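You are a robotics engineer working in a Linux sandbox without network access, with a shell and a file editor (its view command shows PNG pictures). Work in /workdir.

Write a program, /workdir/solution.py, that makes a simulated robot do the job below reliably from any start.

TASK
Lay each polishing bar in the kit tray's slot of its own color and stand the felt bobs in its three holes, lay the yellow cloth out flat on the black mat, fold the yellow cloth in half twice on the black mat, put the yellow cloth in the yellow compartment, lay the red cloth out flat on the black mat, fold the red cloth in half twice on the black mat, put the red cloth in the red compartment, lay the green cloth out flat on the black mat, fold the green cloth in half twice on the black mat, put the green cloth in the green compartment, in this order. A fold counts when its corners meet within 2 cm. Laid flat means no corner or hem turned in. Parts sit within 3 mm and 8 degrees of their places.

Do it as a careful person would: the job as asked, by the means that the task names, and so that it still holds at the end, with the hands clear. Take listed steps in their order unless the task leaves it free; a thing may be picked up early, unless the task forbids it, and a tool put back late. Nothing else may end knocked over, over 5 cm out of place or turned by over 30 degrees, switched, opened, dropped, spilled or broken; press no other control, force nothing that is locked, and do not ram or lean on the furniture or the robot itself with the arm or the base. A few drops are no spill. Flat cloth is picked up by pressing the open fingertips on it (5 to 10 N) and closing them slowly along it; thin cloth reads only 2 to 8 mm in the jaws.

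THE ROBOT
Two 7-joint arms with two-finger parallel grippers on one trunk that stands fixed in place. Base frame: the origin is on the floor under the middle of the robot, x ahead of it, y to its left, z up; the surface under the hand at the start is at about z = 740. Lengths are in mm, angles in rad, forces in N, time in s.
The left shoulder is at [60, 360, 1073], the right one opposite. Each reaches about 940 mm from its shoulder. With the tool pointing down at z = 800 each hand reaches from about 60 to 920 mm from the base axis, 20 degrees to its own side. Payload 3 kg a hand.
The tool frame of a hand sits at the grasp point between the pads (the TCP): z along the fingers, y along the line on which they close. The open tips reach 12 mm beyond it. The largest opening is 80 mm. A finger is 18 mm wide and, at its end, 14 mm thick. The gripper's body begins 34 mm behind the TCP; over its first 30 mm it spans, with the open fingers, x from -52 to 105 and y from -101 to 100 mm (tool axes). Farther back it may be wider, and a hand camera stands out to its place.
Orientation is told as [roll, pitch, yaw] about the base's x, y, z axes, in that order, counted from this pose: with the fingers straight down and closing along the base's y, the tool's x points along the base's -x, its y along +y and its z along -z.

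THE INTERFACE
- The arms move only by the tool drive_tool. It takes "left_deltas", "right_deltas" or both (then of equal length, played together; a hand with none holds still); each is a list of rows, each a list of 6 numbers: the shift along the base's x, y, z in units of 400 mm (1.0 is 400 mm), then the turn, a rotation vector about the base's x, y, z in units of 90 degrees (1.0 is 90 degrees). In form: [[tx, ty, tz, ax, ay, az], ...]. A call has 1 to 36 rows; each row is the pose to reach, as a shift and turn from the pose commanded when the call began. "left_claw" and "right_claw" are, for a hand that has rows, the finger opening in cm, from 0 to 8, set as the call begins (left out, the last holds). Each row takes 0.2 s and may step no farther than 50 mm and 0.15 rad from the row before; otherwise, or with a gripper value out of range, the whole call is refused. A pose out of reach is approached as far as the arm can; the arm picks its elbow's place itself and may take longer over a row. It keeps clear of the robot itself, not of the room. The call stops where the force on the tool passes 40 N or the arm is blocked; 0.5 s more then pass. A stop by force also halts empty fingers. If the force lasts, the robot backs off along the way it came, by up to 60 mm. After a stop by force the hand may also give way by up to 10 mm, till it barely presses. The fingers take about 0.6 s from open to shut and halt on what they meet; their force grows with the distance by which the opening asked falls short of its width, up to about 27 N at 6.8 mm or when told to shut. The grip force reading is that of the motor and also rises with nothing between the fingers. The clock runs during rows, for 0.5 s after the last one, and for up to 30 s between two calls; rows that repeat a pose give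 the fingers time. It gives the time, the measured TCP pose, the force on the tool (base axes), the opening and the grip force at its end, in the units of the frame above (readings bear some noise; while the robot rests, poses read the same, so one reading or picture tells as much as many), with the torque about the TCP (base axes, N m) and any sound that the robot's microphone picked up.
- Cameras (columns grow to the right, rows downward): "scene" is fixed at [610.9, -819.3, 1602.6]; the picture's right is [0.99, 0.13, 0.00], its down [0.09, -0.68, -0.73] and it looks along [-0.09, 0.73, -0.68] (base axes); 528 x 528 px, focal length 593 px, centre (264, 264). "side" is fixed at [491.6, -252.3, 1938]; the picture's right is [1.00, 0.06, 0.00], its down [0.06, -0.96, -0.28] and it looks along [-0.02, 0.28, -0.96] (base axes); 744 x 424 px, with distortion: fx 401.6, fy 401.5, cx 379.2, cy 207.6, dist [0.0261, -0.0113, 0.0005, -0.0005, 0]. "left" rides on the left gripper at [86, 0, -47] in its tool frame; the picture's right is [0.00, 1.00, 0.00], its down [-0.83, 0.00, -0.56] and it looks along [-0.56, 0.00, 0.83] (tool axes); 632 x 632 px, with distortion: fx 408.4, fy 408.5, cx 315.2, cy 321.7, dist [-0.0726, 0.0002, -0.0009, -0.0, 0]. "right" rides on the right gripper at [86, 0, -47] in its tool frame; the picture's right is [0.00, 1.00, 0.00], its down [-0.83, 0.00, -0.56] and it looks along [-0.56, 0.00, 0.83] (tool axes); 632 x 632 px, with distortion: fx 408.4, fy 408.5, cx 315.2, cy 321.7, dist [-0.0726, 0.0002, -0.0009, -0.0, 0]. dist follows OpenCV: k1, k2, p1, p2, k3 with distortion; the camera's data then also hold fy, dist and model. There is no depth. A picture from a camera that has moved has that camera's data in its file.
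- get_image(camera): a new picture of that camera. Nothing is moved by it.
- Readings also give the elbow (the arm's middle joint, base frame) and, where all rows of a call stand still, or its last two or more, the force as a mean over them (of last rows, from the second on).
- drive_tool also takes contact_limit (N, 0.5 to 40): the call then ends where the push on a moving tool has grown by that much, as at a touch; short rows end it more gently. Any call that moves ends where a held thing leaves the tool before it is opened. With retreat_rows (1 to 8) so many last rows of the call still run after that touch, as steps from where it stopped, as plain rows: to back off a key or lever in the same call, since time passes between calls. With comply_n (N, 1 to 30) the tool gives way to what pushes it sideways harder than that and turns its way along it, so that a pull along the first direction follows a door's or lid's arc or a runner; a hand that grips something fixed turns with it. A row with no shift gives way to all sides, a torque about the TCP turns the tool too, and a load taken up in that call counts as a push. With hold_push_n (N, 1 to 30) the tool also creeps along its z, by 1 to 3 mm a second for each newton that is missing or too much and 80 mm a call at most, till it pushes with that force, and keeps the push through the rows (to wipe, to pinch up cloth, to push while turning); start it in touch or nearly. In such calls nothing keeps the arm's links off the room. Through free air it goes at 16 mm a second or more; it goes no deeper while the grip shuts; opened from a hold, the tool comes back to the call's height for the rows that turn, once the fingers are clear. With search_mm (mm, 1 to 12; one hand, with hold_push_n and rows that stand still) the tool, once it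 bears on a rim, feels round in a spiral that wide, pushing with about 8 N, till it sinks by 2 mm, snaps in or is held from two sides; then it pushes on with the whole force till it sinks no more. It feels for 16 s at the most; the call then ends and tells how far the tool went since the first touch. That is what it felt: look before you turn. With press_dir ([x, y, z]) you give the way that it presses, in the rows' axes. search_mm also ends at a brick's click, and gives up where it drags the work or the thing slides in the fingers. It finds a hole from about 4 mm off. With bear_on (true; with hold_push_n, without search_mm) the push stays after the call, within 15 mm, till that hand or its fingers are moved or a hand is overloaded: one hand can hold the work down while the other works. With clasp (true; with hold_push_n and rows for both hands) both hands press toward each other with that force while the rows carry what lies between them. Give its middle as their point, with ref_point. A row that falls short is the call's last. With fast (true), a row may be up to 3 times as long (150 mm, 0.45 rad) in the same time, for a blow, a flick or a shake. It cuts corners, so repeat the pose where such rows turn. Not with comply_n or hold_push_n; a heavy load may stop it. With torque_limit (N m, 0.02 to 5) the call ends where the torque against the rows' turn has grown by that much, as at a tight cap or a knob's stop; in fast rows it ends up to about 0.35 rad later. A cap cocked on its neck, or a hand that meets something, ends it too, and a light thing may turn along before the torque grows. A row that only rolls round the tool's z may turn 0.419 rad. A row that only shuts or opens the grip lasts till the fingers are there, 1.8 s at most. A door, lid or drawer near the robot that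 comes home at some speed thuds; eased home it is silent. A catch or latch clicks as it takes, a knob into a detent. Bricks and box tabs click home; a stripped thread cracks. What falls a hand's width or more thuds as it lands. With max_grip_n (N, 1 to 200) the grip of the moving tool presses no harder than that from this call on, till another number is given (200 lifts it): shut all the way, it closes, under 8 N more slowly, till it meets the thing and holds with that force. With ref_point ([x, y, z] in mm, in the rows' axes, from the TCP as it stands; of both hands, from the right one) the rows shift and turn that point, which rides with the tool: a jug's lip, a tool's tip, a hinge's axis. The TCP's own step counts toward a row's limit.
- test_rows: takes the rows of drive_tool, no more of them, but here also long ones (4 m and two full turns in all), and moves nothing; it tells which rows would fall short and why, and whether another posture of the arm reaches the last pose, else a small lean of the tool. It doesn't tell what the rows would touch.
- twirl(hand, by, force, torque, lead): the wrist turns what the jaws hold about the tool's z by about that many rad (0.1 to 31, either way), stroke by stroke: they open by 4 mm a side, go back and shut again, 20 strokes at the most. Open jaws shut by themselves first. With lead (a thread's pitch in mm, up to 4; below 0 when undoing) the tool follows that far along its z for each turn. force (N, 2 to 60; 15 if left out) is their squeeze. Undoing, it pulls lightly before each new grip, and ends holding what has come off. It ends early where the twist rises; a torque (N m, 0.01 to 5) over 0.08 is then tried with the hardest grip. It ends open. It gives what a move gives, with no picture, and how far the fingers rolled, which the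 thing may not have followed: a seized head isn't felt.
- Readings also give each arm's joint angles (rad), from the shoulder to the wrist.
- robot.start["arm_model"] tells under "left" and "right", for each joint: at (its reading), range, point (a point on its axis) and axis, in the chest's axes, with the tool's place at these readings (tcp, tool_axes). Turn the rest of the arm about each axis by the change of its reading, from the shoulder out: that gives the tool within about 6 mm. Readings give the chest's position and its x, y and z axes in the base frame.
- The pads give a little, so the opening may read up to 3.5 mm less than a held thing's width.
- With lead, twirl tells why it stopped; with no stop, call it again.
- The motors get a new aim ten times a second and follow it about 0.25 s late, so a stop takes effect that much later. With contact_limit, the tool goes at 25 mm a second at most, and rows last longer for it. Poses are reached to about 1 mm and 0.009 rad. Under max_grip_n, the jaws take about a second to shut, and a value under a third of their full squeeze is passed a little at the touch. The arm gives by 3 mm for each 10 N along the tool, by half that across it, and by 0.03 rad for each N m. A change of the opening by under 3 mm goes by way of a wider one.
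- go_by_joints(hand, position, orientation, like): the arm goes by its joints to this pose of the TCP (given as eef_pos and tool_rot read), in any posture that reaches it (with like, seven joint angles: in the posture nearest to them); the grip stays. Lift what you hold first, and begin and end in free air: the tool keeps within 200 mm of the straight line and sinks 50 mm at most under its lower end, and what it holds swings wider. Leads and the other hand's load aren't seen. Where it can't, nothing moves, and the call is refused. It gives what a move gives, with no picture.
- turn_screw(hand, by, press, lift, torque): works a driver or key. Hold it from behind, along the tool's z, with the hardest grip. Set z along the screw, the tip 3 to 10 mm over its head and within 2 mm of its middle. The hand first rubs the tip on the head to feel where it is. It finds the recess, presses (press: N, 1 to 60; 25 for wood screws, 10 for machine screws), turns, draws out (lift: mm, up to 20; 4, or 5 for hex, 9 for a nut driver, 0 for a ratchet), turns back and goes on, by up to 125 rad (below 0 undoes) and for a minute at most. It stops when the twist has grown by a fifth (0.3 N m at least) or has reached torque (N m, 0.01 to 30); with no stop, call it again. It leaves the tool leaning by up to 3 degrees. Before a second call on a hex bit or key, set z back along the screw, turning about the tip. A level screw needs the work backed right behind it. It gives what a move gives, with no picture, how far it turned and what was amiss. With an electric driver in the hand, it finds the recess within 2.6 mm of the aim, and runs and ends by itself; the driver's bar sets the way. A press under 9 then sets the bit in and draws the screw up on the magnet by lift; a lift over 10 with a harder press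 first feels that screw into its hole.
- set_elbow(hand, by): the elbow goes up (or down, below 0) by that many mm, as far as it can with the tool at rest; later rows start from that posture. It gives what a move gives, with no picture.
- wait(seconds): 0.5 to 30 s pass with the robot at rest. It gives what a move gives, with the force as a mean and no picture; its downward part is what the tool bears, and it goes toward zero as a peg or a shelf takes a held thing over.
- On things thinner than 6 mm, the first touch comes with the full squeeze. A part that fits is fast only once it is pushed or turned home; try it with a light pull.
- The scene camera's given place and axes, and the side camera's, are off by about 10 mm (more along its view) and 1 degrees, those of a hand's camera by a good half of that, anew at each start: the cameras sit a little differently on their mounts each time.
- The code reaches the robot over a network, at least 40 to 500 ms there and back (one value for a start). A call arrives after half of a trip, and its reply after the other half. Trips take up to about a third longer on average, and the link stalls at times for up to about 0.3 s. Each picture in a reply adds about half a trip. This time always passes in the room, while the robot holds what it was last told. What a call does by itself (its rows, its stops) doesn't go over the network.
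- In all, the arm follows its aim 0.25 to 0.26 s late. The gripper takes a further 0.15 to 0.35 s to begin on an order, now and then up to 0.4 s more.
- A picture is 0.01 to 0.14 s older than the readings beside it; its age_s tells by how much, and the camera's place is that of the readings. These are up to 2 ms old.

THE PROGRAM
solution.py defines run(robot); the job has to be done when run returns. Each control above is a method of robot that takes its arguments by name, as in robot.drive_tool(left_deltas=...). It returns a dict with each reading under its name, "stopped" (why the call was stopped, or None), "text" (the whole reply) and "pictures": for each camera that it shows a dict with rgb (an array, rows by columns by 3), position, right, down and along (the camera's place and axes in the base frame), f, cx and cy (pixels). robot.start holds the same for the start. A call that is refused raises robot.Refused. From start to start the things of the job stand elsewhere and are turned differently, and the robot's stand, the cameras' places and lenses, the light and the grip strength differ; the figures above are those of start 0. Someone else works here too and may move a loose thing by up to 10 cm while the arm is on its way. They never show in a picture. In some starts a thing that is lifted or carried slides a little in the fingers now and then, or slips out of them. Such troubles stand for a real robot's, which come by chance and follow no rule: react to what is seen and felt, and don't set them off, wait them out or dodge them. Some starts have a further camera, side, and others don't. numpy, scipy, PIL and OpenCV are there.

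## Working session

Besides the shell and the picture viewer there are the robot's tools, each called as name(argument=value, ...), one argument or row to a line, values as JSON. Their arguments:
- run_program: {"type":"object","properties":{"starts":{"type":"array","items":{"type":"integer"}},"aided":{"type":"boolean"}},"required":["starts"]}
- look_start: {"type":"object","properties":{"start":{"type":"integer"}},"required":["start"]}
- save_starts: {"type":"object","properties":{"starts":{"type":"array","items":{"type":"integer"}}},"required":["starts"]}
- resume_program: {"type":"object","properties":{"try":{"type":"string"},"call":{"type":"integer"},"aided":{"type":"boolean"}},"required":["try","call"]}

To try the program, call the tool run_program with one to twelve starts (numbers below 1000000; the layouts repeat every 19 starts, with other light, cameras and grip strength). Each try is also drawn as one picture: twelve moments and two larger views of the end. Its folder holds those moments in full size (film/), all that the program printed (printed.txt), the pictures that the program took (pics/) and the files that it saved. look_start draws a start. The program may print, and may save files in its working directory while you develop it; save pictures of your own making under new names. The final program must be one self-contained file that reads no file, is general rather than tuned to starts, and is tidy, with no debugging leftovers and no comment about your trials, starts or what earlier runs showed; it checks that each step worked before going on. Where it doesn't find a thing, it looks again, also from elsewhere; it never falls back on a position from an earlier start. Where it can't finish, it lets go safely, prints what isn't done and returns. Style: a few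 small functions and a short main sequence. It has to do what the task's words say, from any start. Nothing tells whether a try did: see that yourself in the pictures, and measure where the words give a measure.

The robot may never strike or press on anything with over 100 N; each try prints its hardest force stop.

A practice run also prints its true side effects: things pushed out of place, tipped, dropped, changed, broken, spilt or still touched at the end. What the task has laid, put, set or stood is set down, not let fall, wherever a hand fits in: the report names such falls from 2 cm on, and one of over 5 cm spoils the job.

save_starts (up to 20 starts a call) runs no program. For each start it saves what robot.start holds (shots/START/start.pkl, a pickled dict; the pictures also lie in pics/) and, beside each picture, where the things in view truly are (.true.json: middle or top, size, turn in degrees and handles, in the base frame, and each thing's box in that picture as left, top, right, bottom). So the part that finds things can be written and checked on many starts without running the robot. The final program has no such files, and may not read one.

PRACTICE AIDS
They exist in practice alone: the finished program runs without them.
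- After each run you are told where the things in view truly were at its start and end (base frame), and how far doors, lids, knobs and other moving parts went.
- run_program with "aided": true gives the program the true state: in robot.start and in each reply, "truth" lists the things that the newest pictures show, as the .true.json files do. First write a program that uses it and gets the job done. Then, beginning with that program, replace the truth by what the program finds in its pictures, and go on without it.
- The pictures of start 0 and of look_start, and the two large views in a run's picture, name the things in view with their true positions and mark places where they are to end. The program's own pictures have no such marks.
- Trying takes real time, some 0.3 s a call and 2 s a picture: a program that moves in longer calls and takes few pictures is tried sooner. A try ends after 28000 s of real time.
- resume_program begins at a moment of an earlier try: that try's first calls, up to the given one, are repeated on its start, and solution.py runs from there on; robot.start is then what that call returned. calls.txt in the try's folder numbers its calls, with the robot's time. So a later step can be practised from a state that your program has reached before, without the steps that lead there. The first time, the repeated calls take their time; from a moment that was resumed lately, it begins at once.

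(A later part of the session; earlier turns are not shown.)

```bash
cd /workdir && ls runs | tail -24; cat tmp/s1.py; cat tmp/t1.py; grep -n -E "BARED|PINCH|UNDER|QUAD|FLAT|TROUBLE|pic |CLOTH" runs/022_start17/log.txt | cut -c1-200 | sed -n 1,140p
```

```text
020_start5
020_start6
020_start7
020_start8
021_start34
021_start36
021_start38
021_start39
021_start40
021_start41
021_start42
021_start43
022_start0
022_start1
022_start10
022_start15
022_start17
022_start2
022_start3
022_start4
022_start5
022_start6
022_start7
022_start8
import re,sys,glob
for d in sys.argv[1:]:
    L=open(f'runs/{d}/log.txt').read().split('\n'); o=''; pic=0
    for i,l in enumerate(L):
        if l.startswith('  pic'): pic=l.split()[1]; who=l.split()[3]
        if l.startswith('VARIANT'): o+=' V'+l.split()[2][0]
        if l.startswith('LEN'): pass
        if l.startswith('CLOTH') and 'open_up' not in who:
            prev=[x for x in L[max(0,i-12):i] if re.match(r't\d+ ',x) and 'view_mat' not in x and 'park' not in x]
            tag=prev[-1].split()[1] if prev else ''
            tag='d' if 'draw' in tag else 'O' if 'open_up' in tag else 'A' if 'anew' in tag else 'F' if 'fold' in tag else '?'
            o+=('\n   ' if tag in 'OA' else ' ')+'%s%s:%s'%(tag,pic,l.split()[1][:4])
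        if l.startswith('   blunt') and L[i+1].startswith('   BL'): o+=str([int(float(x)) for x in l.split()[1][1:-1].split(',')]).replace(' ','')
        if l.startswith('   QUAD'): o+=' Q'+str([int(float(x)) for x in l.split()[1][1:-1].split(',')]).replace(' ','')+'s%d'%float(l.split()[-1])
        if l.startswith('FLAT!'): o+=' FLAT!'
        if l.startswith('TROUBLE'): o+=' !'+l[24:50]
    print(d,o)
# top views: t1.py RUN cols size start:pic ...
import sys; sys.path.insert(0,'/workdir')
from off import *
run=sys.argv[1]; cols=int(sys.argv[2]); size=int(sys.argv[3]); ims=[];lab=[]
for a in sys.argv[4:]:
    s,ps=a.split(':')
    mat=None
    for l in open(f'/workdir/runs/{run}_start{s}/log.txt'):
        if l.startswith('mat '): mat=vec(*eval(l[4:])); break
    for n in ps.split(','):
        p=load(f'/workdir/runs/{run}_start{s}/s{int(n):03d}.pkl')
        pl=Plan(p,mat+2*UP,175,0.5)
        im=bgr(pl.rgb)[::-1,::-1].copy()
        im=np.clip(im.astype(float)*(230/max(np.percentile(im,99),1)),0,255).astype(np.uint8)
        ims.append(im); lab.append(f'{s}:{n}')
sheet(ims,cols,size,labels=lab)
4:  pic 1 left calibrate/find_mat
6:  pic 2 left calibrate
8:  pic 3 left calibrate
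10:  pic 4 left calibrate
12:  pic 5 left calibrate
15:  pic 6 right calibrate
17:  pic 7 right calibrate
19:  pic 8 right calibrate
21:  pic 9 right calibrate
25:  pic 10 right find_tray/survey
29:  pic 11 left pick_cloth/survey
37:PINCH 48.00 [('l', 7.7, 5.3)]
40:  pic 12 right take_diagonal/catch/lowest_tip
42:  pic 13 right take_diagonal/catch/lowest_tip
44:  pic 14 right take_diagonal/catch/lowest_tip
53:  pic 15 left take_diagonal/catch/lowest_tip
55:  pic 16 left take_diagonal/catch/lowest_tip
57:  pic 17 left take_diagonal/catch/lowest_tip
69:  pic 18 left open_up/view_mat
70:CLOTH 0.477 [494.7,216.8,745.6] 307.80 169.86 -1.53
78:PINCH 48.00 [('l', 2.4, 2.2)]
87:  pic 19 right view_mat
88:CLOTH 0.821 [532.4,185.2,745.6] 250.06 209.03 -1.53
89:FLAT? 0 0.82
90:   QUAD [196.1,239.8,203.6,238.2] diag 318.53 304.29 stray 6.81
99:PINCH 48.00 [('l', 1.9, 1.9), ('r', 2.1, 2.1)]
108:  pic 20 right view_mat
109:CLOTH 0.850 [594.5,173.0,745.6] 245.40 218.14 -1.41
120:  pic 21 right view_mat
121:CLOTH 1.002 [494.6,162.7,745.6] 247.65 245.22 0.05
134:  pic 22 right view_mat
135:CLOTH 1.019 [528.2,171.0,745.6] 248.46 247.49 -1.47
138:FLAT? 1 1.02
139:   QUAD [245.6,243.4,246.1,242.2] diag 349.41 341.67 stray 5.52
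141:FLAT! 1
150:PINCH 48.00 [('l', 2.4, 2.4), ('r', 2.3, 2.4)]
159:  pic 23 right fold_once/view_mat
160:CLOTH 0.512 [530.5,178.7,745.6] 249.61 124.45 -0.79
161:   QUAD [122.0,247.8,120.1,247.1] diag 275.38 275.64 stray 4.95
163:  pic 24 right fold_again/bare_lower_hem/close_view
172:  pic 25 right fold_again/bare_lower_hem/close_view
173:BARED 14.00 0.21 13.79
182:PINCH 48.00 [('l', 3.1, 2.1), ('r', 1.8, 1.8)]
184:  pic 26 right fold_again/peek
185:UNDER 0.00
192:  pic 27 right fold_again/view_mat
193:CLOTH 0.299 [540.0,213.9,745.6] 153.42 151.18 1.48
195:  pic 28 right fold_again/peek/peek
196:   QUAD [131.6,167.3,147.0,119.8] diag 200.25 196.71 stray 38.29
197:TROUBLE pack_cloth yellow the second fold is not neat
204:  pic 29 left pick_cloth/survey
212:PINCH 48.00 [('l', 8.4, 2.9)]
215:  pic 30 right take_diagonal/catch/lowest_tip
217:  pic 31 right take_diagonal/catch/lowest_tip
219:  pic 32 right take_diagonal/catch/lowest_tip
228:  pic 33 left take_diagonal/catch/lowest_tip
230:  pic 34 left take_diagonal/catch/lowest_tip
232:  pic 35 left take_diagonal/catch/lowest_tip
244:  pic 36 left open_up/view_mat
245:CLOTH 0.564 [425.0,199.8,745.6] 239.76 236.47 -0.73
253:PINCH 48.00 [('l', 2.6, 2.6)]
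262:  pic 37 right view_mat
263:CLOTH 0.804 [543.7,186.1,745.6] 247.92 201.11 -1.48
264:FLAT? 0 0.80
265:   QUAD [193.3,236.6,199.9,238.1] diag 307.63 308.73 stray 7.13
274:PINCH 48.00 [('l', 3.5, 2.0), ('r', 3.3, 2.3)]
283:  pic 38 right view_mat
284:CLOTH 0.899 [588.6,181.4,745.6] 246.12 227.95 -1.47
295:  pic 39 right view_mat
296:CLOTH 1.000 [476.9,164.2,745.6] 247.79 246.36 -1.52
309:  pic 40 right view_mat
310:CLOTH 1.010 [520.1,163.0,745.6] 249.28 244.63 0.18
313:FLAT? 1 1.01
314:   QUAD [242.4,243.2,244.9,241.7] diag 341.11 346.35 stray 4.53
324:PINCH 48.00 [('l', 2.2, 2.2), ('r', 2.1, 2.1)]
333:  pic 41 right view_mat
334:CLOTH 0.905 [586.0,185.1,745.6] 247.35 227.21 -1.46
345:  pic 42 right view_mat
346:CLOTH 1.003 [477.2,167.4,745.6] 248.82 246.20 -1.49
359:  pic 43 right view_mat
360:CLOTH 1.010 [517.9,163.7,745.6] 246.89 246.27 0.18
363:FLAT? 2 1.01
364:   QUAD [243.5,242.4,244.1,241.5] diag 344.61 342.38 stray 4.88
374:PINCH 48.00 [('l', 3.8, 2.1), ('r', 2.3, 2.7)]
383:  pic 44 right view_mat
384:CLOTH 0.903 [585.6,182.0,745.6] 246.59 225.57 -1.45
397:  pic 45 right view_mat
398:CLOTH 1.010 [478.2,172.5,745.6] 247.15 246.50 -1.44
415:  pic 46 right view_mat
416:CLOTH 1.010 [514.5,165.5,745.6] 248.64 246.02 -1.36
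419:FLAT? 3 1.01
420:   QUAD [241.9,243.2,242.8,244.5] diag 342.65 345.04 stray 4.33
422:TROUBLE pack_cloth yellow the cloth does not lie flat
431:  pic 47 left pick_cloth/survey
439:PINCH 48.00 [('l', 2.1, 2.1)]
442:  pic 48 right take_diagonal/catch/lowest_tip
444:  pic 49 right take_diagonal/catch/lowest_tip
446:  pic 50 right take_diagonal/catch/lowest_tip
455:  pic 51 left take_diagonal/catch/lowest_tip
457:  pic 52 left take_diagonal/catch/lowest_tip
459:  pic 53 left take_diagonal/catch/lowest_tip
471:  pic 54 left open_up/view_mat
472:CLOTH 0.513 [502.7,210.1,745.6] 323.20 177.36 -1.50
480:PINCH 48.00 [('l', 2.0, 2.0)]
489:  pic 55 right view_mat
490:CLOTH 0.806 [542.5,186.5,745.6] 249.09 209.95 -1.48
491:FLAT? 0 0.81
492:   QUAD [192.3,225.6,212.1,242.0] diag 313.48 304.06 stray 14.44
501:PINCH 48.00 [('l', 5.5, 2.0), ('r', 0.0, 0.0)]
509:PINCH 54.00 [('r', 3.9, 2.8)]
518:  pic 56 right view_mat
519:CLOTH 0.859 [590.9,180.1,745.6] 249.56 222.24 -1.46
530:  pic 57 right view_mat
531:CLOTH 0.974 [485.8,164.7,745.6] 246.53 243.80 -1.56
545:  pic 58 right view_mat
546:CLOTH 0.999 [525.8,168.2,745.6] 248.90 243.76 0.11
549:FLAT? 1 1.00
550:   QUAD [238.5,242.5,245.4,239.8] diag 342.18 340.96 stray 5.26
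552:FLAT! 1
561:PINCH 48.00 [('l', 2.8, 2.4), ('r', 3.2, 2.6)]
570:  pic 59 right fold_once/view_mat
571:CLOTH 0.508 [530.0,180.1,745.6] 249.73 124.99 -0.80
572:   QUAD [117.6,244.2,123.9,245.8] diag 273.79 272.44 stray 6.51
574:  pic 60 right fold_again/bare_lower_hem/close_view
583:  pic 61 right fold_again/bare_lower_hem/close_view
584:BARED 14.00 0.46 13.54
593:PINCH 48.00 [('l', 4.1, 1.7), ('r', 2.2, 2.1)]
595:  pic 62 right fold_again/peek
596:UNDER 0.20
603:  pic 63 right fold_again/view_mat
604:CLOTH 0.308 [543.9,231.0,745.6] 165.68 150.43 1.54
606:  pic 64 right fold_again/peek/peek
607:   QUAD [232.0,232.0,107.5,94.7] diag 144.62 290.95 stray 98.62
608:TROUBLE pack_cloth yellow the second fold is not neat
```

```bash
cd /workdir && ./py tmp/t1.py 022 4 400 17:22,23,27,40,58,59,63,46 && sed -n 160,196p runs/022_start17/log.txt | cut -c1-220
```

```text
CLOTH 0.512 [530.5,178.7,745.6] 249.61 124.45 -0.79
   QUAD [122.0,247.8,120.1,247.1] diag 275.38 275.64 stray 4.95
t264 fold_again/bare_lower_hem/close_view/travel n9 r[486.4,135.1,848.0] F[0,0,1] w48.1 g0 
  pic 24 right fold_again/bare_lower_hem/close_view
t266 fold_again/bare_lower_hem/touch/travel n2 r[502.2,149.0,827.3] F[0,0,-1] w60.2 g0 
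t267 fold_again/bare_lower_hem/touch n3 r[499.6,153.0,766.4] F[0,0,0] w60.2 g0 
t268 fold_again/bare_lower_hem/touch n3 r[502.1,150.7,760.8] F[-1,0,0] w60.2 g0 
t270 fold_again/bare_lower_hem/touch n3 r[501.0,149.9,757.7] F[0,0,1] w60.2 g0 
t271 fold_again/bare_lower_hem/touch/press n3 r[501.4,149.9,757.2] F[-1,0,5] w60.2 g0 T[6,2] 
t272 fold_again/bare_lower_hem/slide n5 r[511.0,160.3,757.1] F[-1,-1,4] w60.2 g0 T[4,6] 
t274 fold_again/bare_lower_hem/lift n1 r[511.3,160.9,774.1] F[0,0,0] w60.2 g0 
t275 fold_again/bare_lower_hem/close_view/travel n5 r[484.0,136.6,845.1] F[0,0,0] w48.1 g0 
  pic 25 right fold_again/bare_lower_hem/close_view
BARED 14.00 0.21 13.79
t276 fold_again/pinch/touch/travel n1 r[486.0,136.0,828.2] F[0,1,0] w48.1 g0 
t281 fold_again/pinch/touch/travel n8 l[561.8,211.4,828.9] F[-1,1,1] w48.4 g0 
t282 fold_again/pinch/touch n3 l[565.7,215.8,768.1] F[0,0,0] w48.4 g0 r[488.5,135.1,768.2] F[0,0,0] w48.1 g0 
t283 fold_again/pinch/touch n3 l[564.9,216.9,761.7] F[-1,1,1] w48.4 g0 r[488.0,137.6,762.0] F[-1,0,1] w48.1 g0 
t285 fold_again/pinch/touch n3 l[565.7,216.7,758.2] F[0,0,-1] w48.4 g0 r[487.4,136.5,759.6] F[0,1,0] w48.1 g0 
t286 fold_again/pinch/touch/press n3 l[566.0,216.2,757.7] F[-1,1,7] w48.3 g0 T[-1,9] r[487.8,136.7,756.9] F[-3,-3,8] w48.1 g0 T[-5,6] 
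t292 fold_again/pinch n1 l[565.7,216.3,757.7] F[-2,1,8] w3.1 g3 T[8,4] r[488.2,137.5,757.0] F[-1,0,5] w1.8 g21 T[5,1] 
t293 fold_again/pinch/lift n1 l[565.5,215.2,764.4] F[1,0,-1] w2.1 g21 r[488.3,135.9,763.3] F[-1,1,-1] w1.8 g20 
PINCH 48.00 [('l', 3.1, 2.1), ('r', 1.8, 1.8)]
t294 fold_again/peek/lift n3 l[565.4,216.2,808.5] F[0,0,0] w2.1 g21 r[487.8,137.9,808.5] F[0,1,0] w1.8 g21 
  pic 26 right fold_again/peek
UNDER 0.00
t298 fold_again/lay/hang n13 l[469.7,246.2,917.8] F[0,2,0] w2.1 g21 r[470.8,135.4,916.0] F[0,1,0] w1.8 g21 
t302 fold_again/lay n15 l[598.2,247.1,762.8] F[2,2,3] w2.1 g21 r[597.6,138.7,764.0] F[2,1,4] w1.9 g21 
t304 fold_again/let_go n1 l[597.7,247.4,761.5] F[1,0,1] w39.8 g0 r[597.6,139.3,764.9] F[0,0,-1] w39.7 g0 
t306 fold_again/let_go n6 l[627.5,247.2,851.1] F[1,0,0] w39.9 g0 r[625.1,137.3,852.1] F[0,0,0] w39.7 g0 
t308 fold_again/view_mat/park n9 l[428.7,428.3,1059.0] F[0,0,0] w39.9 g0 
t312 fold_again/view_mat/travel n7 r[529.9,130.5,1055.8] F[0,0,1] w80.1 g0 
  pic 27 right fold_again/view_mat
CLOTH 0.299 [540.0,213.9,745.6] 153.42 151.18 1.48
t315 fold_again/peek/peek n8 r[494.5,303.3,842.4] F[0,0,0] w80.1 g0 
  pic 28 right fold_again/peek/peek
   QUAD [131.6,167.3,147.0,119.8] diag 200.25 196.71 stray 38.29
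```

View /workdir/tmp/m.png

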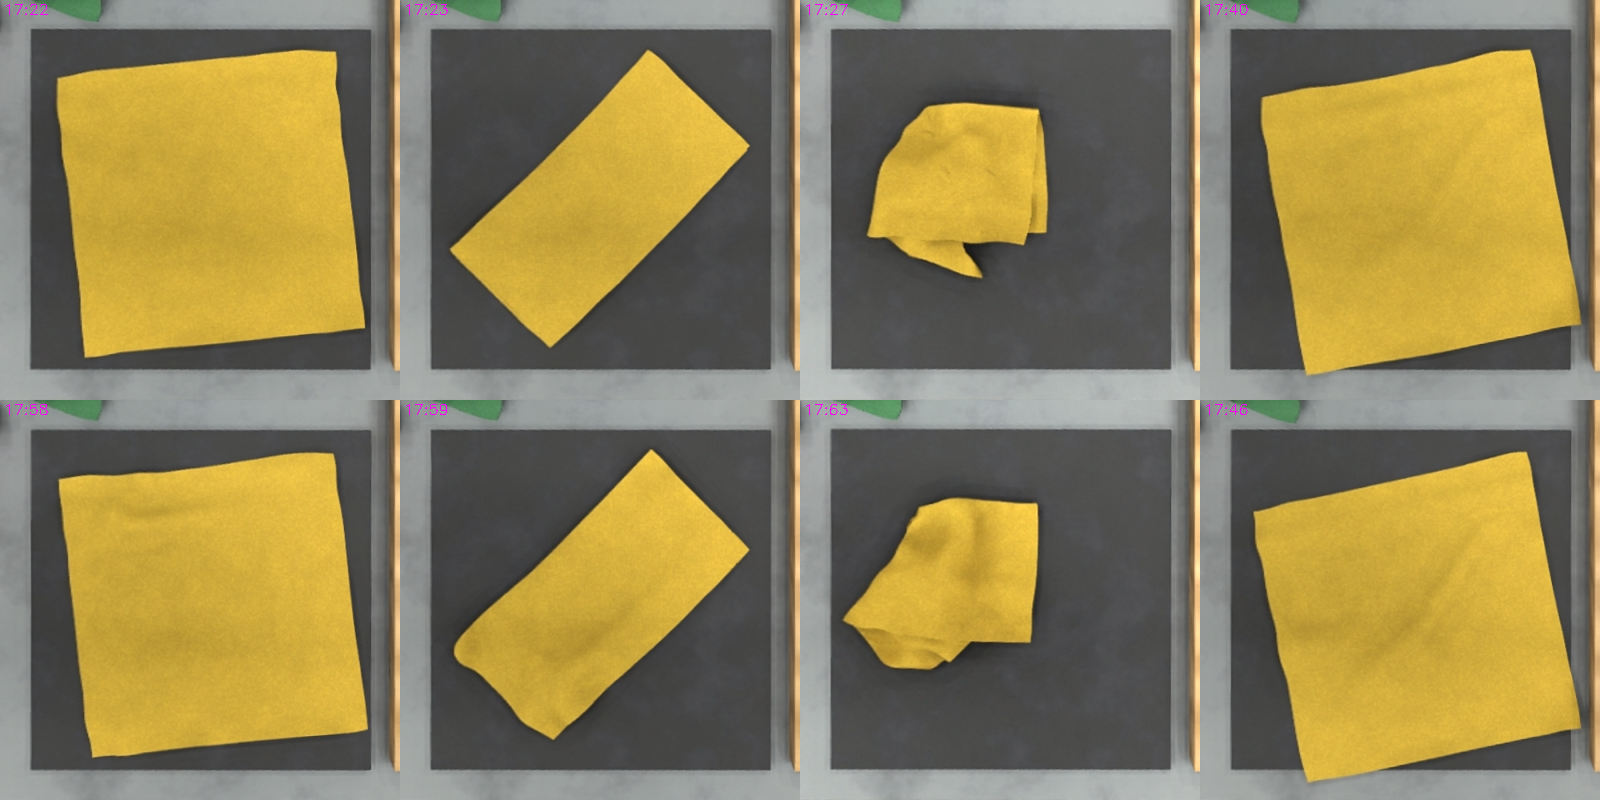

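```bash
cd /workdir && cat exp/e10.py; for d in runs/019_start*; do echo $d; grep -E "PINCH|UNDER|QUAD|VARIANT|TROUBLE|FOLD|CLAMP|STOW" $d/log.txt | cut -c1-110 | tr '\n' '|' | cut -c1-1500; echo; done
```

```text
def flatness(cloth):
    try: Q,stray=cloth.quadrangle(0)
    except Trouble: log('QUAD none'); return 0,99
    s=[norm(Q[i]-Q[i-1]) for i in range(4)]
    log('QUAD',*s,'diag',norm(Q[0]-Q[2]),norm(Q[1]-Q[3]),'stray',float(stray)); return min(s),stray
def fold1(rig,mat,cloth,delta):
    u=heading(cloth.yaw(0)); v=np.cross(UP,u); mids={}
    for h in HANDS:
        out=SIDE[h]*v; a,b=cloth.corners(out); p,n=cloth.rim((a+b)/2,out)
        mids[h]=p-(INSET-1)*n-u*delta/2; log('SIDE',h,norm(a-b))
    yaw=bearing(mids['left']-mids['right'])-PI/2
    pinch(rig,{h:(mids[h],outward(h,yaw,-TUCK)) for h in HANDS},mat[2])
    y=PI/4; depth=(CLOTH-PINCH)/2
    let_go(rig,HANDS,22*lay(rig,mat-76*heading(y),y,1,held_span(rig)-2,depth,.05,slack=12)[0])
def fold2(rig,mat,cloth,colour,bare,inside):
    v=heading(cloth.yaw(PI/4)); a,b=cloth.corners(-v); q,n=cloth.rim((a+b)/2,-v,50); log('SIDE',norm(a-b))
    yaw=bearing(-n)-PI/2; o,m=cloth.rim(q-n*122,-n,40); log('WIDTH',norm(o-q)); R=['right']; lean=.15
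    def hover(q):
        rig.go('right',at(q,mat[2]+100),outward('right',yaw,-lean),jaws=PINCH,rest=2)
        c=find_cloth(rig.look('right'),colour,at(q,mat[2]+.7),80,.5); p,_=c.rim(at(q,mat[2]+.7),n,36); log('REFINE',(p-q)@n); return p
    q=hover(q)
    for k in range(2):
        touch(rig,{'right':(q-n*22,outward('right',yaw))},mat[2]+1.4,PINCH+12,4)
        slide(rig,{'right':(q-n*(22+bare),outward('right',yaw))},4,3); lift(rig,R,20)
        q=hover(q)
        holds={'right':(q-n*(inside-12*np.sin(lean)),outward('right',yaw,-lean))}
        if k==0: holds['left']=(o+n*(11-12*np.sin(lean)),outward('left',yaw,-lean))
        pinch(rig,holds,mat[2]+.7); rig.look('right')
        was={h:rig.tcp(h) for h in HANDS}; lift(rig,HANDS,50); p=rig.look('right'); rig.look('left')
        left=find_cloth(p,colour,at(q,mat[2]+.7),80,.5)
        pts=at(q,mat[2]+.7)-n*np.arange(3,12)[:,None,None]+np.cross(UP,n)*np.arange(-10,10)[:,None]
        share=float((coloured(p.sample(pts),colour)>0).mean()); log('UNDER',share)
        if share<.5 or k: break
        rig.follow({h:[(was[h]+3*UP,None)] for h in HANDS},step=10)
        press(rig,R,4); rig.stay(R,jaws=PINCH,hold_push_n=4); lift(rig,R,30)
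    let_go(rig,HANDS,22*lay(rig,mat+vec(-40,15,0),0,1,held_span(rig),(CLOTH-PINCH)/2,lean)[0])
def inspect(rig,corner,pitch=-.1):
    rig.go('right',*rig.viewpoint('right',corner,165,outward('right',-PI/4,pitch)),jaws=80,rest=1); rig.look('right')
def stow(rig,mat,cloth,colour,kind,goal):
    R=['right']
    for k in range(2):
        u=heading(cloth.yaw(0)); a,b=cloth.corners(u); edge,out=cloth.rim((a+b)/2,u); L=norm(edge-cloth.rim(sum(cloth.corners(-u))/2,-u)[0])
        op,force,thick=((44,10,5.6),(34,10,5.6),(54,10,5.6),(44,20,4.5))[(kind+k)%4]
        ax=lambda o:spin(min(thick/(o+14),.22)*np.cross(UP,out))@outward('right',wrap(bearing(out),PI))
        touch(rig,{'right':(edge-(op/2-4)*out,ax(op))},mat[2]+1,op,force); start=rig.tcp('right'); rig.look('right')
        steps=np.linspace(op,0,int(op/7)+1)[1:]
        for i,o in enumerate(steps):
            goal_=start-out*(op-max(o,8))/2
            rig.follow({'right':[(at(goal_,rig.tcp('right')[2]),ax(o))]},step=2.5,jaws=o,hold_push_n=force)
            if i in(1,3): rig.look('right')
        rig.stay(R,jaws=0); log('CLAMP',op,force,thick,rig.width('right')); rig.look('right')
        if rig.width('right')>4.6 or k: break
        rig.stay(R,jaws=op,hold_push_n=5); lift(rig,R,60); cloth=view_mat(rig,mat,colour)
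    hang_=L-op+4
    rig.move({'right':[(rig.tcp('right')+25*UP,None),(rig.tcp('right')+(hang_+60)*UP-40*out,outward('right'))]},step=20,ease=True,rest=1)
    rig.go('left',*rig.viewpoint('left',rig.tcp('right')-50*UP,300,outward('left',-.9,-.5)),rest=1); rig.look('left')
    tail=goal-vec(L/2+8,0,0)
    rig.move({'left':[rest_pose('left')],'right':[(rig.tcp('right')+30*UP,None),(tail+vec(0,0,hang_+85),None)]},step=30,ease=True,rest=2)
    rig.move({'right':[(tail+vec(0,0,hang_+TIP),None),(tail+vec(hang_-14,0,48),None),(tail+vec(hang_+12,0,24),None)]},step=15,ease=True)
    rig.look('right')
    rig.stay(R,jaws=50); rig.look('right'); lift(rig,R,90)
    rig.go('right',*rig.viewpoint('right',goal,260,outward('right',0,.4)),jaws=80,rest=1); rig.look('right')
def drop(rig,mat):
    held=[h for h in HANDS if .6<rig.width(h)<15]
    if held:
        rig.follow({h:[(at(rig.tcp(h),max(rig.tcp(h)[2],900)),None),(at(mat,max(rig.tcp(h)[2],900))+vec(0,SIDE[h]*70,0),outward(h)),(mat+vec(0,SIDE[h]*70,50),None)] if h in held else [(at(rig.tcp(h),1000),None),rest_pose(h)] for h in HANDS}); let_go(rig,held)
    else: lift(rig,HANDS,60); rig.stay(HANDS,jaws=80)
def run(robot):
    robot=Spy(robot); rig=Rig(robot); w=which(robot); log('layout',w); colour='yellow'
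    try:
        mat,yaw=calibrate(rig); log('mat',mat,np.degrees(yaw)); mat[2]+=.8
        near=mat+vec(113,-252,TRAY_HEIGHT-3); ins=survey(rig,'right',near,lambda p:find_insert(p,near),'insert')
        goal=at(ins.middle-166*heading(ins.yaw),mat[2]+3)
        near=at(mat+vec(90,200,0),mat[2]+10)
        cloth=survey(rig,'left',near,lambda p:find_cloth(p,colour,near),'cloth')
        for k in range(3):
            try: open_up(rig,mat,colour,take_diagonal(rig,mat,colour,cloth))
            except Trouble as e: log('TROUBLE',e); drop(rig,mat)
            cloth=view_mat(rig,mat,colour); flatness(cloth)
            if cloth.area>.7*CLOTH**2: break
        else: return
        park(rig,'right'); tab,force=((10,4),(4,4),(10,6))[w%3]; log('VARIANT',tab,force); F=1
        for j in range(3):
            try:
                lay_anew(rig,mat,cloth,F,tab); cloth=view_mat(rig,mat,colour); flatness(cloth)
                draw(rig,mat,cloth,-F,min(146,mat[0]-296) if F>0 else 146,force)
            except Trouble as e: log('TROUBLE',e); drop(rig,mat)
            cloth=view_mat(rig,mat,colour); m,stray=flatness(cloth); F=-F
            if m>234 and stray<8: break
            if cloth.area<.7*CLOTH**2: return
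        delta=(4,8)[w//2%2]; log('DELTA',delta)
        fold1(rig,mat,cloth,delta); cloth=view_mat(rig,mat,colour); flatness(cloth)
        fold2(rig,mat,cloth,colour,(12,17)[w%2],4); cloth=view_mat(rig,mat,colour); flatness(cloth)
        inspect(rig,cloth.corners(vec(-1,0,0))[0])
        stow(rig,mat,cloth,colour,(w+w//4)%4,goal)
    except Exception: log(traceback.format_exc())
runs/019_start0
PINCH 48.00 [('l', 8.1)]|PINCH 48.00 [('l', 2.0)]|QUAD 227.40 193.81 227.55 184.90 diag 303.78 287.89 stray 16.97|VARIANT 10 4|PINCH 48.00 [('l', 2.6), ('r', 2.1)]|QUAD 231.40 207.85 231.70 198.64 diag 304.84 311.26 stray 12.12|QUAD 244.31 229.78 231.90 245.22 diag 337.33 334.97 stray 14.00|PINCH 48.00 [('l', 0.2), ('r', 2.2)]|PINCH 54.00 [('l', 2.1)]|QUAD 241.24 223.29 238.07 212.82 diag 321.70 326.22 stray 14.89|QUAD 245.60 219.32 228.81 235.34 diag 309.34 346.38 stray 12.89|PINCH 48.00 [('l', 2.4), ('r', 2.1)]|QUAD 240.72 221.28 241.43 182.75 diag 316.32 311.53 stray 7.09|QUAD 242.04 244.10 242.01 238.86 diag 343.72 340.03 stray 8.40|PINCH 48.00 [('l', 0.1), ('r', 2.2)]|PINCH 54.00 [('l', 5.1)]|QUAD 241.14 104.67 252.31 129.37 diag 277.25 268.18 stray 14.10|PINCH 48.00 [('r', 0.8), ('l', 3.6)]|PINCH 54.00 [('r', 6.6)]|UNDER 0.53|    touch(rig,{'right':(q-n*22,outward('right',yaw))},mat[2]+1.4,PINCH+12,4)|

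runs/019_start1
PINCH 48.00 [('l', 3.0)]|PINCH 48.00 [('l', 2.5)]|QUAD 231.38 197.31 237.62 193.43 diag 309.57 300.76 stray 10.68|VARIANT 4 4|PINCH 48.00 [('l', 2.8), ('r', 2.5)]|QUAD 234.32 217.29 243.27 216.39 diag 326.96 318.02 stray 8.00|QUAD 241.02 245.00 241.00 241.17 diag 343.67 340.94 stray 5.09|PINCH 48.00 [('l', 2.2), ('r', 2.5)]|

runs/019_start10
PINCH 48.00 [('l', 4.0)]|PINCH 48.00 [('l', 1.7)]|QUAD 192.22 245.44 214.91 219.55 diag 302.31 314.71 stray 12.89|VARIANT 4 4|PINCH 48.00 [('l', 1.8), ('r', 2.1)]|QUAD 220.60 210.79 242.16 210.17 diag 313.02 312.19 stray 10.98|QUAD 239.38 243.68 239.33 241.48 diag 344.30 337.24 stray 3.58|PINCH 48.00 [('l', 0.8), ('r', 1.7)]|PINCH 54.00 [('l', 2.2)]|

runs/019_start15
PINCH 48.00 [('l', 4.6)]|PINCH 48.00 [('l', 2.5)]|TROUBLE stopped in row 1 (left hand): the force on the tool passed its limit at 40 N (the readings are from af|QUAD 172.04 86.88 192.46 89.56 diag 191.09 212.71 stray 25.69|PINCH 48.00 [('l', 3.5)]|TROUBLE stopped in row 13 (left hand): the held thing left the tool; the commanded pose is now the measured on|QUAD 68.07 141.59 124.51 133.44 diag 176.13 153.22 stray 20.41|PINCH 48.00 [('l', 3.1)]|PINCH 48.00 [('l', 4.1)]|QUAD 242.45 175.42 223.28 157.06 diag 282.85 288.70 stray 14.79|

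runs/019_start17
PINCH 48.00 [('l', 9.3)]|PINCH 48.00 [('l', 2.9)]|QUAD 242.81 195.43 236.28 193.26 diag 309.51 307.38 stray 8.61|VARIANT 10 6|PINCH 48.00 [('l', 5.3), ('r', 2.7)]|QUAD 244.89 195.41 239.56 220.91 diag 311.97 326.12 stray 6.01|QUAD 244.50 240.72 241.78 243.37 diag 348.10 337.98 stray 10.93|PINCH 48.00 [('l', 0.0), ('r', 2.0)]|PINCH 54.00 [('l', 0.2)]|PINCH 60.00 [('l', 0.5)]|TROUBLE the fingers missed the cloth|QUAD 259.31 198.89 231.60 86.31 diag 233.68 308.21 stray 44.02|

runs/019_start2
PINCH 48.00 [('l', 3.1)]|PINCH 48.00 [('l', 0.0)]|PINCH 54.00 [('l', 2.1)]|QUAD 244.31 202.13 231.57 175.16 diag 299.61 306.88 stray 8.22|VARIANT 10 6|PINCH 48.00 [('l', 2.1), ('r', 1.8)]|QUAD 241.19 203.51 243.84 218.10 diag 317.39 325.05 stray 14.50|QUAD 243.03 244.96 243.00 240.89 diag 345.04 342.17 stray 7.78|PINCH 48.00 [('l', 0.0), ('r', 2.5)]|PINCH 54.00 [('l', 0.0)]|PINCH 60.00 [('l', 10.7)]|QUAD 247.09 122.75 248.75 118.99 diag 275.71 275.90 stray 15.36|PINCH 48.00 [('r', 2.0), ('l', 2.1)]|UNDER 0.00|QUAD 93.16 126.37 152.77 134.36 diag 174.58 178.63 stray 15.17|CLAMP 54 10 5.60 7.90|

runs/019_start3
PINCH 48.00 [('l', 3.1)]|PINCH 48.00 [('l', 10.4)]|QUAD 231.51 242.27 192.84 239.87 diag 308.67 331.99 stray 45.88|VARIANT 10 4|PINCH 48.00 [('l', 10.3), ('r', 2.2)]|QUAD 239.36 212.92 240.37 218.98 diag 325.50 319.95 stray 5.18|QUAD 242.47 242.59 242.49 245.51 diag 345.06 342.99 stray 7.48|PINCH 48.00 [('l', 2.2), ('r', 2.3)]|QUAD 124.07 242.08 116.79 249.88 diag 278.98 268.56 stray 12.11|PINCH 48.00 [('r', 1.8), ('l', 1.7)]|UNDER 0.00|QUAD 116.02 133.01 142.72 137.57 diag 170.91 201.09 stray 25.78|CLAMP 44 20 4.50 5.70|

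runs/019_start4
PINCH 48.00 [('l', 4.4)]|PINCH 48.00 [('l', 2.4)]|QUAD 139.94 189.34 212.74 182.27 diag 274.31 230.08 stray 18.47|PINCH 48.00 [('l', 9.0)]|PINCH 48.00 [('l', 2.0)]|QUAD 238.28 181.47 240.63 216.87 diag 324.97 296.29 stray 18.55|VARIANT 4 4|PINCH 48.00 [('l', 3.3), ('r', 3.6)]|QUAD 245.61 214.09 239.27 214.00 diag 325.76 321.01 stray 6.68|QUAD 245.39 244.08 239.25 244.00 diag 346.05 341.72 stray 9.52|PINCH 48.00 [('l', 0.0), ('r', 2.5)]|PINCH 54.00 [('l', 0.0)]|PINCH 60.00 [('l', 2.6)]|QUAD 241.66 212.25 243.78 216.99 diag 325.15 322.83 stray 9.53|QUAD 246.13 216.63 234.26 234.59 diag 325.14 333.53 stray 11.19|PINCH 48.00 [('l', 2.6), ('r', 2.8)]|QUAD 243.25 214.48 244.04 214.24 diag 319.38 329.58 stray 4.83|QUAD 244.46 234.66 243.43 246.13 diag 345.99 338.86 stray 10.18|PINCH 48.00 [('l', 0.3), ('r', 0.1)]|PINCH 54.00 [('l', 0.4), ('r', 2.3)]|PINCH 60.00 [('l', 2.3)]|QUAD 244.19 121.83 254.55 128.01 diag 284.76 272.81 stray 15.21|PINCH 48.00 [('r', 0.0), ('l', 6.4)]|PINCH 54.00 [('r', 1.9)]|UNDER 0.00|QUAD 132.43 121.90 147.98 146.49 diag 178.10 207.47 stray 24.38|CLAMP 34 10 5.60 6.60|

runs/019_start5
PINCH 48.00 [('l', 4.1)]|PINCH 48.00 [('l', 2.4)]|QUAD 242.28 197.50 233.61 195.66 diag 311.32 305.88 stray 9.28|VARIANT 10 6|PINCH 48.00 [('l', 2.0), ('r', 2.5)]|QUAD 243.49 220.92 240.61 191.38 diag 325.69 309.30 stray 7.11|QUAD 239.85 242.10 238.08 241.99 diag 339.55 340.71 stray 6.08|PINCH 48.00 [('l', 0.2), ('r', 0.5)]|PINCH 54.00 [('l', 0.0), ('r', 2.0)]|PINCH 60.00 [('l', 2.5)]|QUAD 114.61 247.60 130.49 253.39 diag 271.23 286.03 stray 14.82|PINCH 48.00 [('r', 0.8), ('l', 3.5)]|PINCH 54.00 [('r', 2.1)]|UNDER 0.00|QUAD 137.20 146.53 85.62 158.45 diag 186.17 187.79 stray 21.33|CLAMP 54 10 5.60 6.40|

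runs/019_start6
PINCH 48.00 [('l', 9.5)]|PINCH 48.00 [('l', 2.6)]|QUAD 0.66 303.33 2.42 305.20 diag 304.87 303.66 stray 149.97|PINCH 48.00 [('l', 0.4)]|PINCH 54.00 [('l', 0.0)]|PINCH 60.00 [('l', 2.1)]|PINCH 48.00 [('l', 2.3)]|QUAD 241.24 193.95 241.02 210.29 diag 323.57 305.22 stray 10.76|VARIANT 10 4|PINCH 48.00 [('l', 2.1), ('r', 2.4)]|QUAD 243.09 216.67 238.39 213.91 diag 325.77 320.11 stray 6.00|QUAD 243.14 239.19 242.25 245.80 diag 345.17 340.94 stray 4.42|PINCH 48.00 [('l', 2.5), ('r', 2.4)]|QUAD 248.32 120.98 242.07 120.93 diag 274.24 272.54 stray 3.28|PINCH 48.00 [('r', 1.4), ('l', 1.8)]|UNDER 0.00|QUAD 109.83 208.14 221.96 124.13 diag 162.35 282.43 stray 75.49|CLAMP 44 20 4.50 2.30|CLAMP 44 10 5.60 2.50|

runs/019_start8
PINCH 48.00 [('l', 10.1)]|PINCH 48.00 [('l', 2.6)]|QUAD 244.64 193.84 231.76 194.68 diag 311.08 303.48 stray 7.76|VARIANT 10 6|PINCH 48.00 [('l', 1.9), ('r', 2.2)]|QUAD 244.99 216.35 240.95 213.17 diag 329.03 319.43 stray 9.19|QUAD 246.63 240.91 238.33 245.34 diag 345.24 341.44 stray 5.45|PINCH 48.00 [('l', 0.0), ('r', 0.2)]|PINCH 54.00 [('l', 2.4), ('r', 2.1)]|QUAD 122.33 248.60 122.37 245.62 diag 274.40 277.07 stray 5.33|PINCH 48.00 [('r', 3.1), ('l', 2.1)]|UNDER 0.00|QUAD 120.30 125.41 142.74 124.84 diag 173.11 188.90 stray 16.33|CLAMP 54 10 5.60 7.30|

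runs/019_start9
PINCH 48.00 [('l', 6.8)]|PINCH 48.00 [('l', 2.4)]|QUAD 243.33 220.14 228.55 197.40 diag 305.15 324.01 stray 8.06|VARIANT 10 4|PINCH 48.00 [('l', 2.2), ('r', 2.4)]|QUAD 245.00 217.29 237.62 208.65 diag 326.29 317.25 stray 8.89|QUAD 247.48 243.13 239.68 243.00 diag 346.84 341.32 stray 8.83|PINCH 48.00 [('l', 0.2), ('r', 0.0)]|PINCH 54.00 [('l', 0.0), ('r', 1.9)]|PINCH 60.00 [('l', 0.0)]|TROUBLE the fingers missed the cloth|QUAD 308.48 151.60 11.13 323.85 diag 146.53 315.99 stray 78.78|
```

```bash
cd /workdir && for s in 2 3 4 5 6 8; do echo -n "$s: "; grep -E "^  pic" runs/019_start$s/log.txt | awk '{print $2":"$4}' | grep -A30 -m1 fold2 | tr '\n' ' '; echo; done; cat tmp/q2.py tmp/q6.py; grep -n -E "pic|PINCH|UNDER|QUAD|BARED" runs/021_start43/log.txt | tail -16 | cut -c1-120
```

```text
2: 23:fold2/hover 24:fold2/hover 25:fold2 26:fold2 27:fold2 28:view_mat 29:inspect 30:stow 31:stow 32:stow 33:stow 34:stow 35:stow 36:stow 37:stow 
3: 23:fold2/hover 24:fold2/hover 25:fold2 26:fold2 27:fold2 28:view_mat 29:inspect 30:stow 31:stow 32:stow 33:stow 34:stow 35:stow 36:stow 37:stow 
4: 41:fold2/hover 42:fold2/hover 43:fold2 44:fold2 45:fold2 46:view_mat 47:inspect 48:stow 49:stow 50:stow 51:stow 52:stow 53:stow 54:stow 55:stow 
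5: 26:fold2/hover 27:fold2/hover 28:fold2 29:fold2 30:fold2 31:view_mat 32:inspect 33:stow 34:stow 35:stow 36:stow 37:stow 38:stow 39:stow 40:stow 
6: 31:fold2/hover 32:fold2/hover 33:fold2 34:fold2 35:fold2 36:view_mat 37:inspect 38:stow 39:stow 40:stow 41:stow 42:stow/view_mat 43:stow 44:stow 45:stow 46:stow 47:stow 48:stow 49:stow 50:stow 
8: 23:fold2/hover 24:fold2/hover 25:fold2 26:fold2 27:fold2 28:view_mat 29:inspect 30:stow 31:stow 32:stow 33:stow 34:stow 35:stow 36:stow 37:stow 
from off import *
import sys
# RUN cols size  start:pic,pic ...
run=sys.argv[1]; ims=[];lab=[]
for a in sys.argv[4:]:
    s,ks=a.split(':')
    for k in ks.split(','):
        p=load('runs/%s_start%s/s%03d.pkl'%(run,s,int(k))); im=bgr(p.rgb*1.3)
        if p.d['cam']=='scene': im=cv2.resize(im[130:330,130:330],(600,600))
        ims.append(im); lab.append('%s:%s %s %s'%(s,k,p.d['cam'][0],p.d['who'][-12:]))
sheet(ims,int(sys.argv[2]),int(sys.argv[3]),labels=lab)
# crops of raw pictures round the fingers: q6.py RUN cols width start:pic,pic ...
import sys; sys.path.insert(0,'/workdir')
from off import *
run=sys.argv[1]; cols=int(sys.argv[2]); W=int(sys.argv[3]); ims=[]
for a in sys.argv[4:]:
    s,ps=a.split(':')
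    for n in ps.split(','):
        p=load(f'/workdir/runs/{run}_start{s}/s{int(n):03d}.pkl')
        im=bgr(p.rgb)[270:560,100:532].astype(float); im=np.clip((im/np.percentile(im,97))**.75*240,0,255).astype(np.uint8)
        im=cv2.resize(im,(W,int(W*290/432)),interpolation=cv2.INTER_AREA if W<432 else cv2.INTER_CUBIC)
        cv2.putText(im,'%s:%s w%s'%(s,n,p.d['state'][p.d['cam']+'_width']),(3,14),0,.5,(255,0,255),1); ims.append(im)
while len(ims)%cols: ims.append(ims[0]*0)
cv2.imwrite('/workdir/tmp/m.png',np.vstack([np.hstack(ims[i:i+cols]) for i in range(0,len(ims),cols)]))
676:  pic 62 right view_mat
688:  pic 63 right view_mat
704:  pic 64 right view_mat
709:   QUAD [239.4,234.6,245.1,245.3] diag 334.65 347.10 stray 4.54
720:PINCH 48.00 [('l', 1.9, 1.9), ('r', 2.0, 2.0)]
729:  pic 65 right fold_once/view_mat
731:   QUAD [124.3,250.0,122.1,247.6] diag 276.13 279.17 stray 6.34
733:  pic 66 right fold_again/bare_lower_hem/close_view
742:  pic 67 right fold_again/bare_lower_hem/close_view
743:BARED 14.00 0.00 14.00
752:PINCH 48.00 [('l', 1.9, 1.9), ('r', 2.1, 2.1)]
754:  pic 68 right fold_again/peek
755:UNDER 0.00
762:  pic 69 right fold_again/view_mat
765:  pic 70 right fold_again/peek/peek
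766:   QUAD [106.4,147.8,134.3,110.0] diag 176.88 172.68 stray 19.04
```

```bash
cd /workdir && ./py tmp/t1.py 019 6 260 2:22,28 3:22,28 4:40,46 5:25,31 6:30,36 8:22,28 && cp tmp/m.png tmp/m1.png && ./py tmp/t1.py 021 2 300 43:65,69 && cp tmp/m.png tmp/m2.png && ./py tmp/q2.py 019 4 400 2:26,27 3:26,27 6:34,35 8:26,27
```

```text
Traceback (most recent call last):
  File "/workdir/tmp/t1.py", line 9, in <module>
    if l.startswith('mat '): mat=vec(*eval(l[4:])); break
                                      ~~~~^^^^^^^
  File "<string>", line 1
    [480.0,130.2,742.5] 0.07
                        ^^^^
SyntaxError: invalid syntax
```

View /workdir/tmp/m1.png

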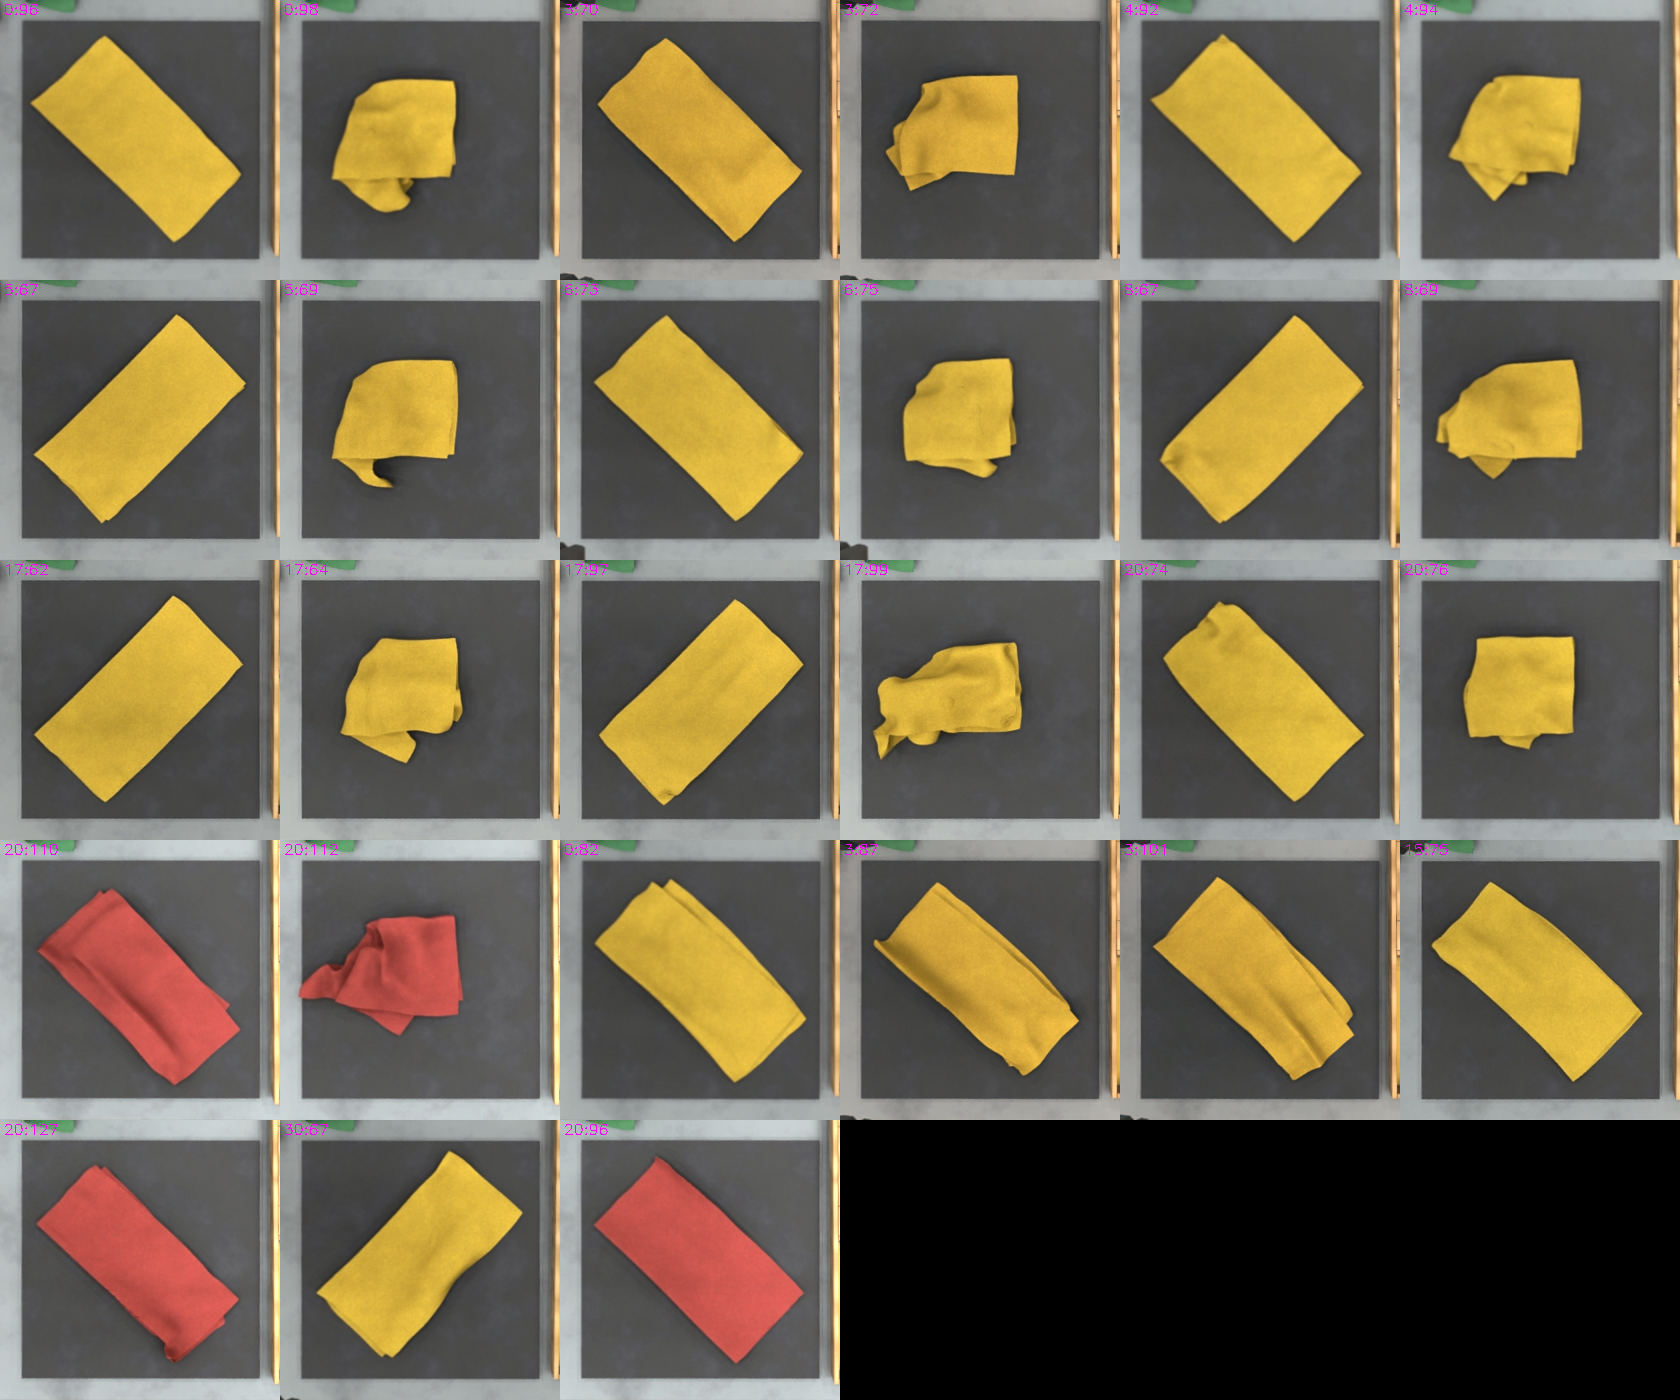

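View /workdir/tmp/m2.png

```text
The path /workdir/tmp/m2.png does not exist. Please provide a valid path.
```

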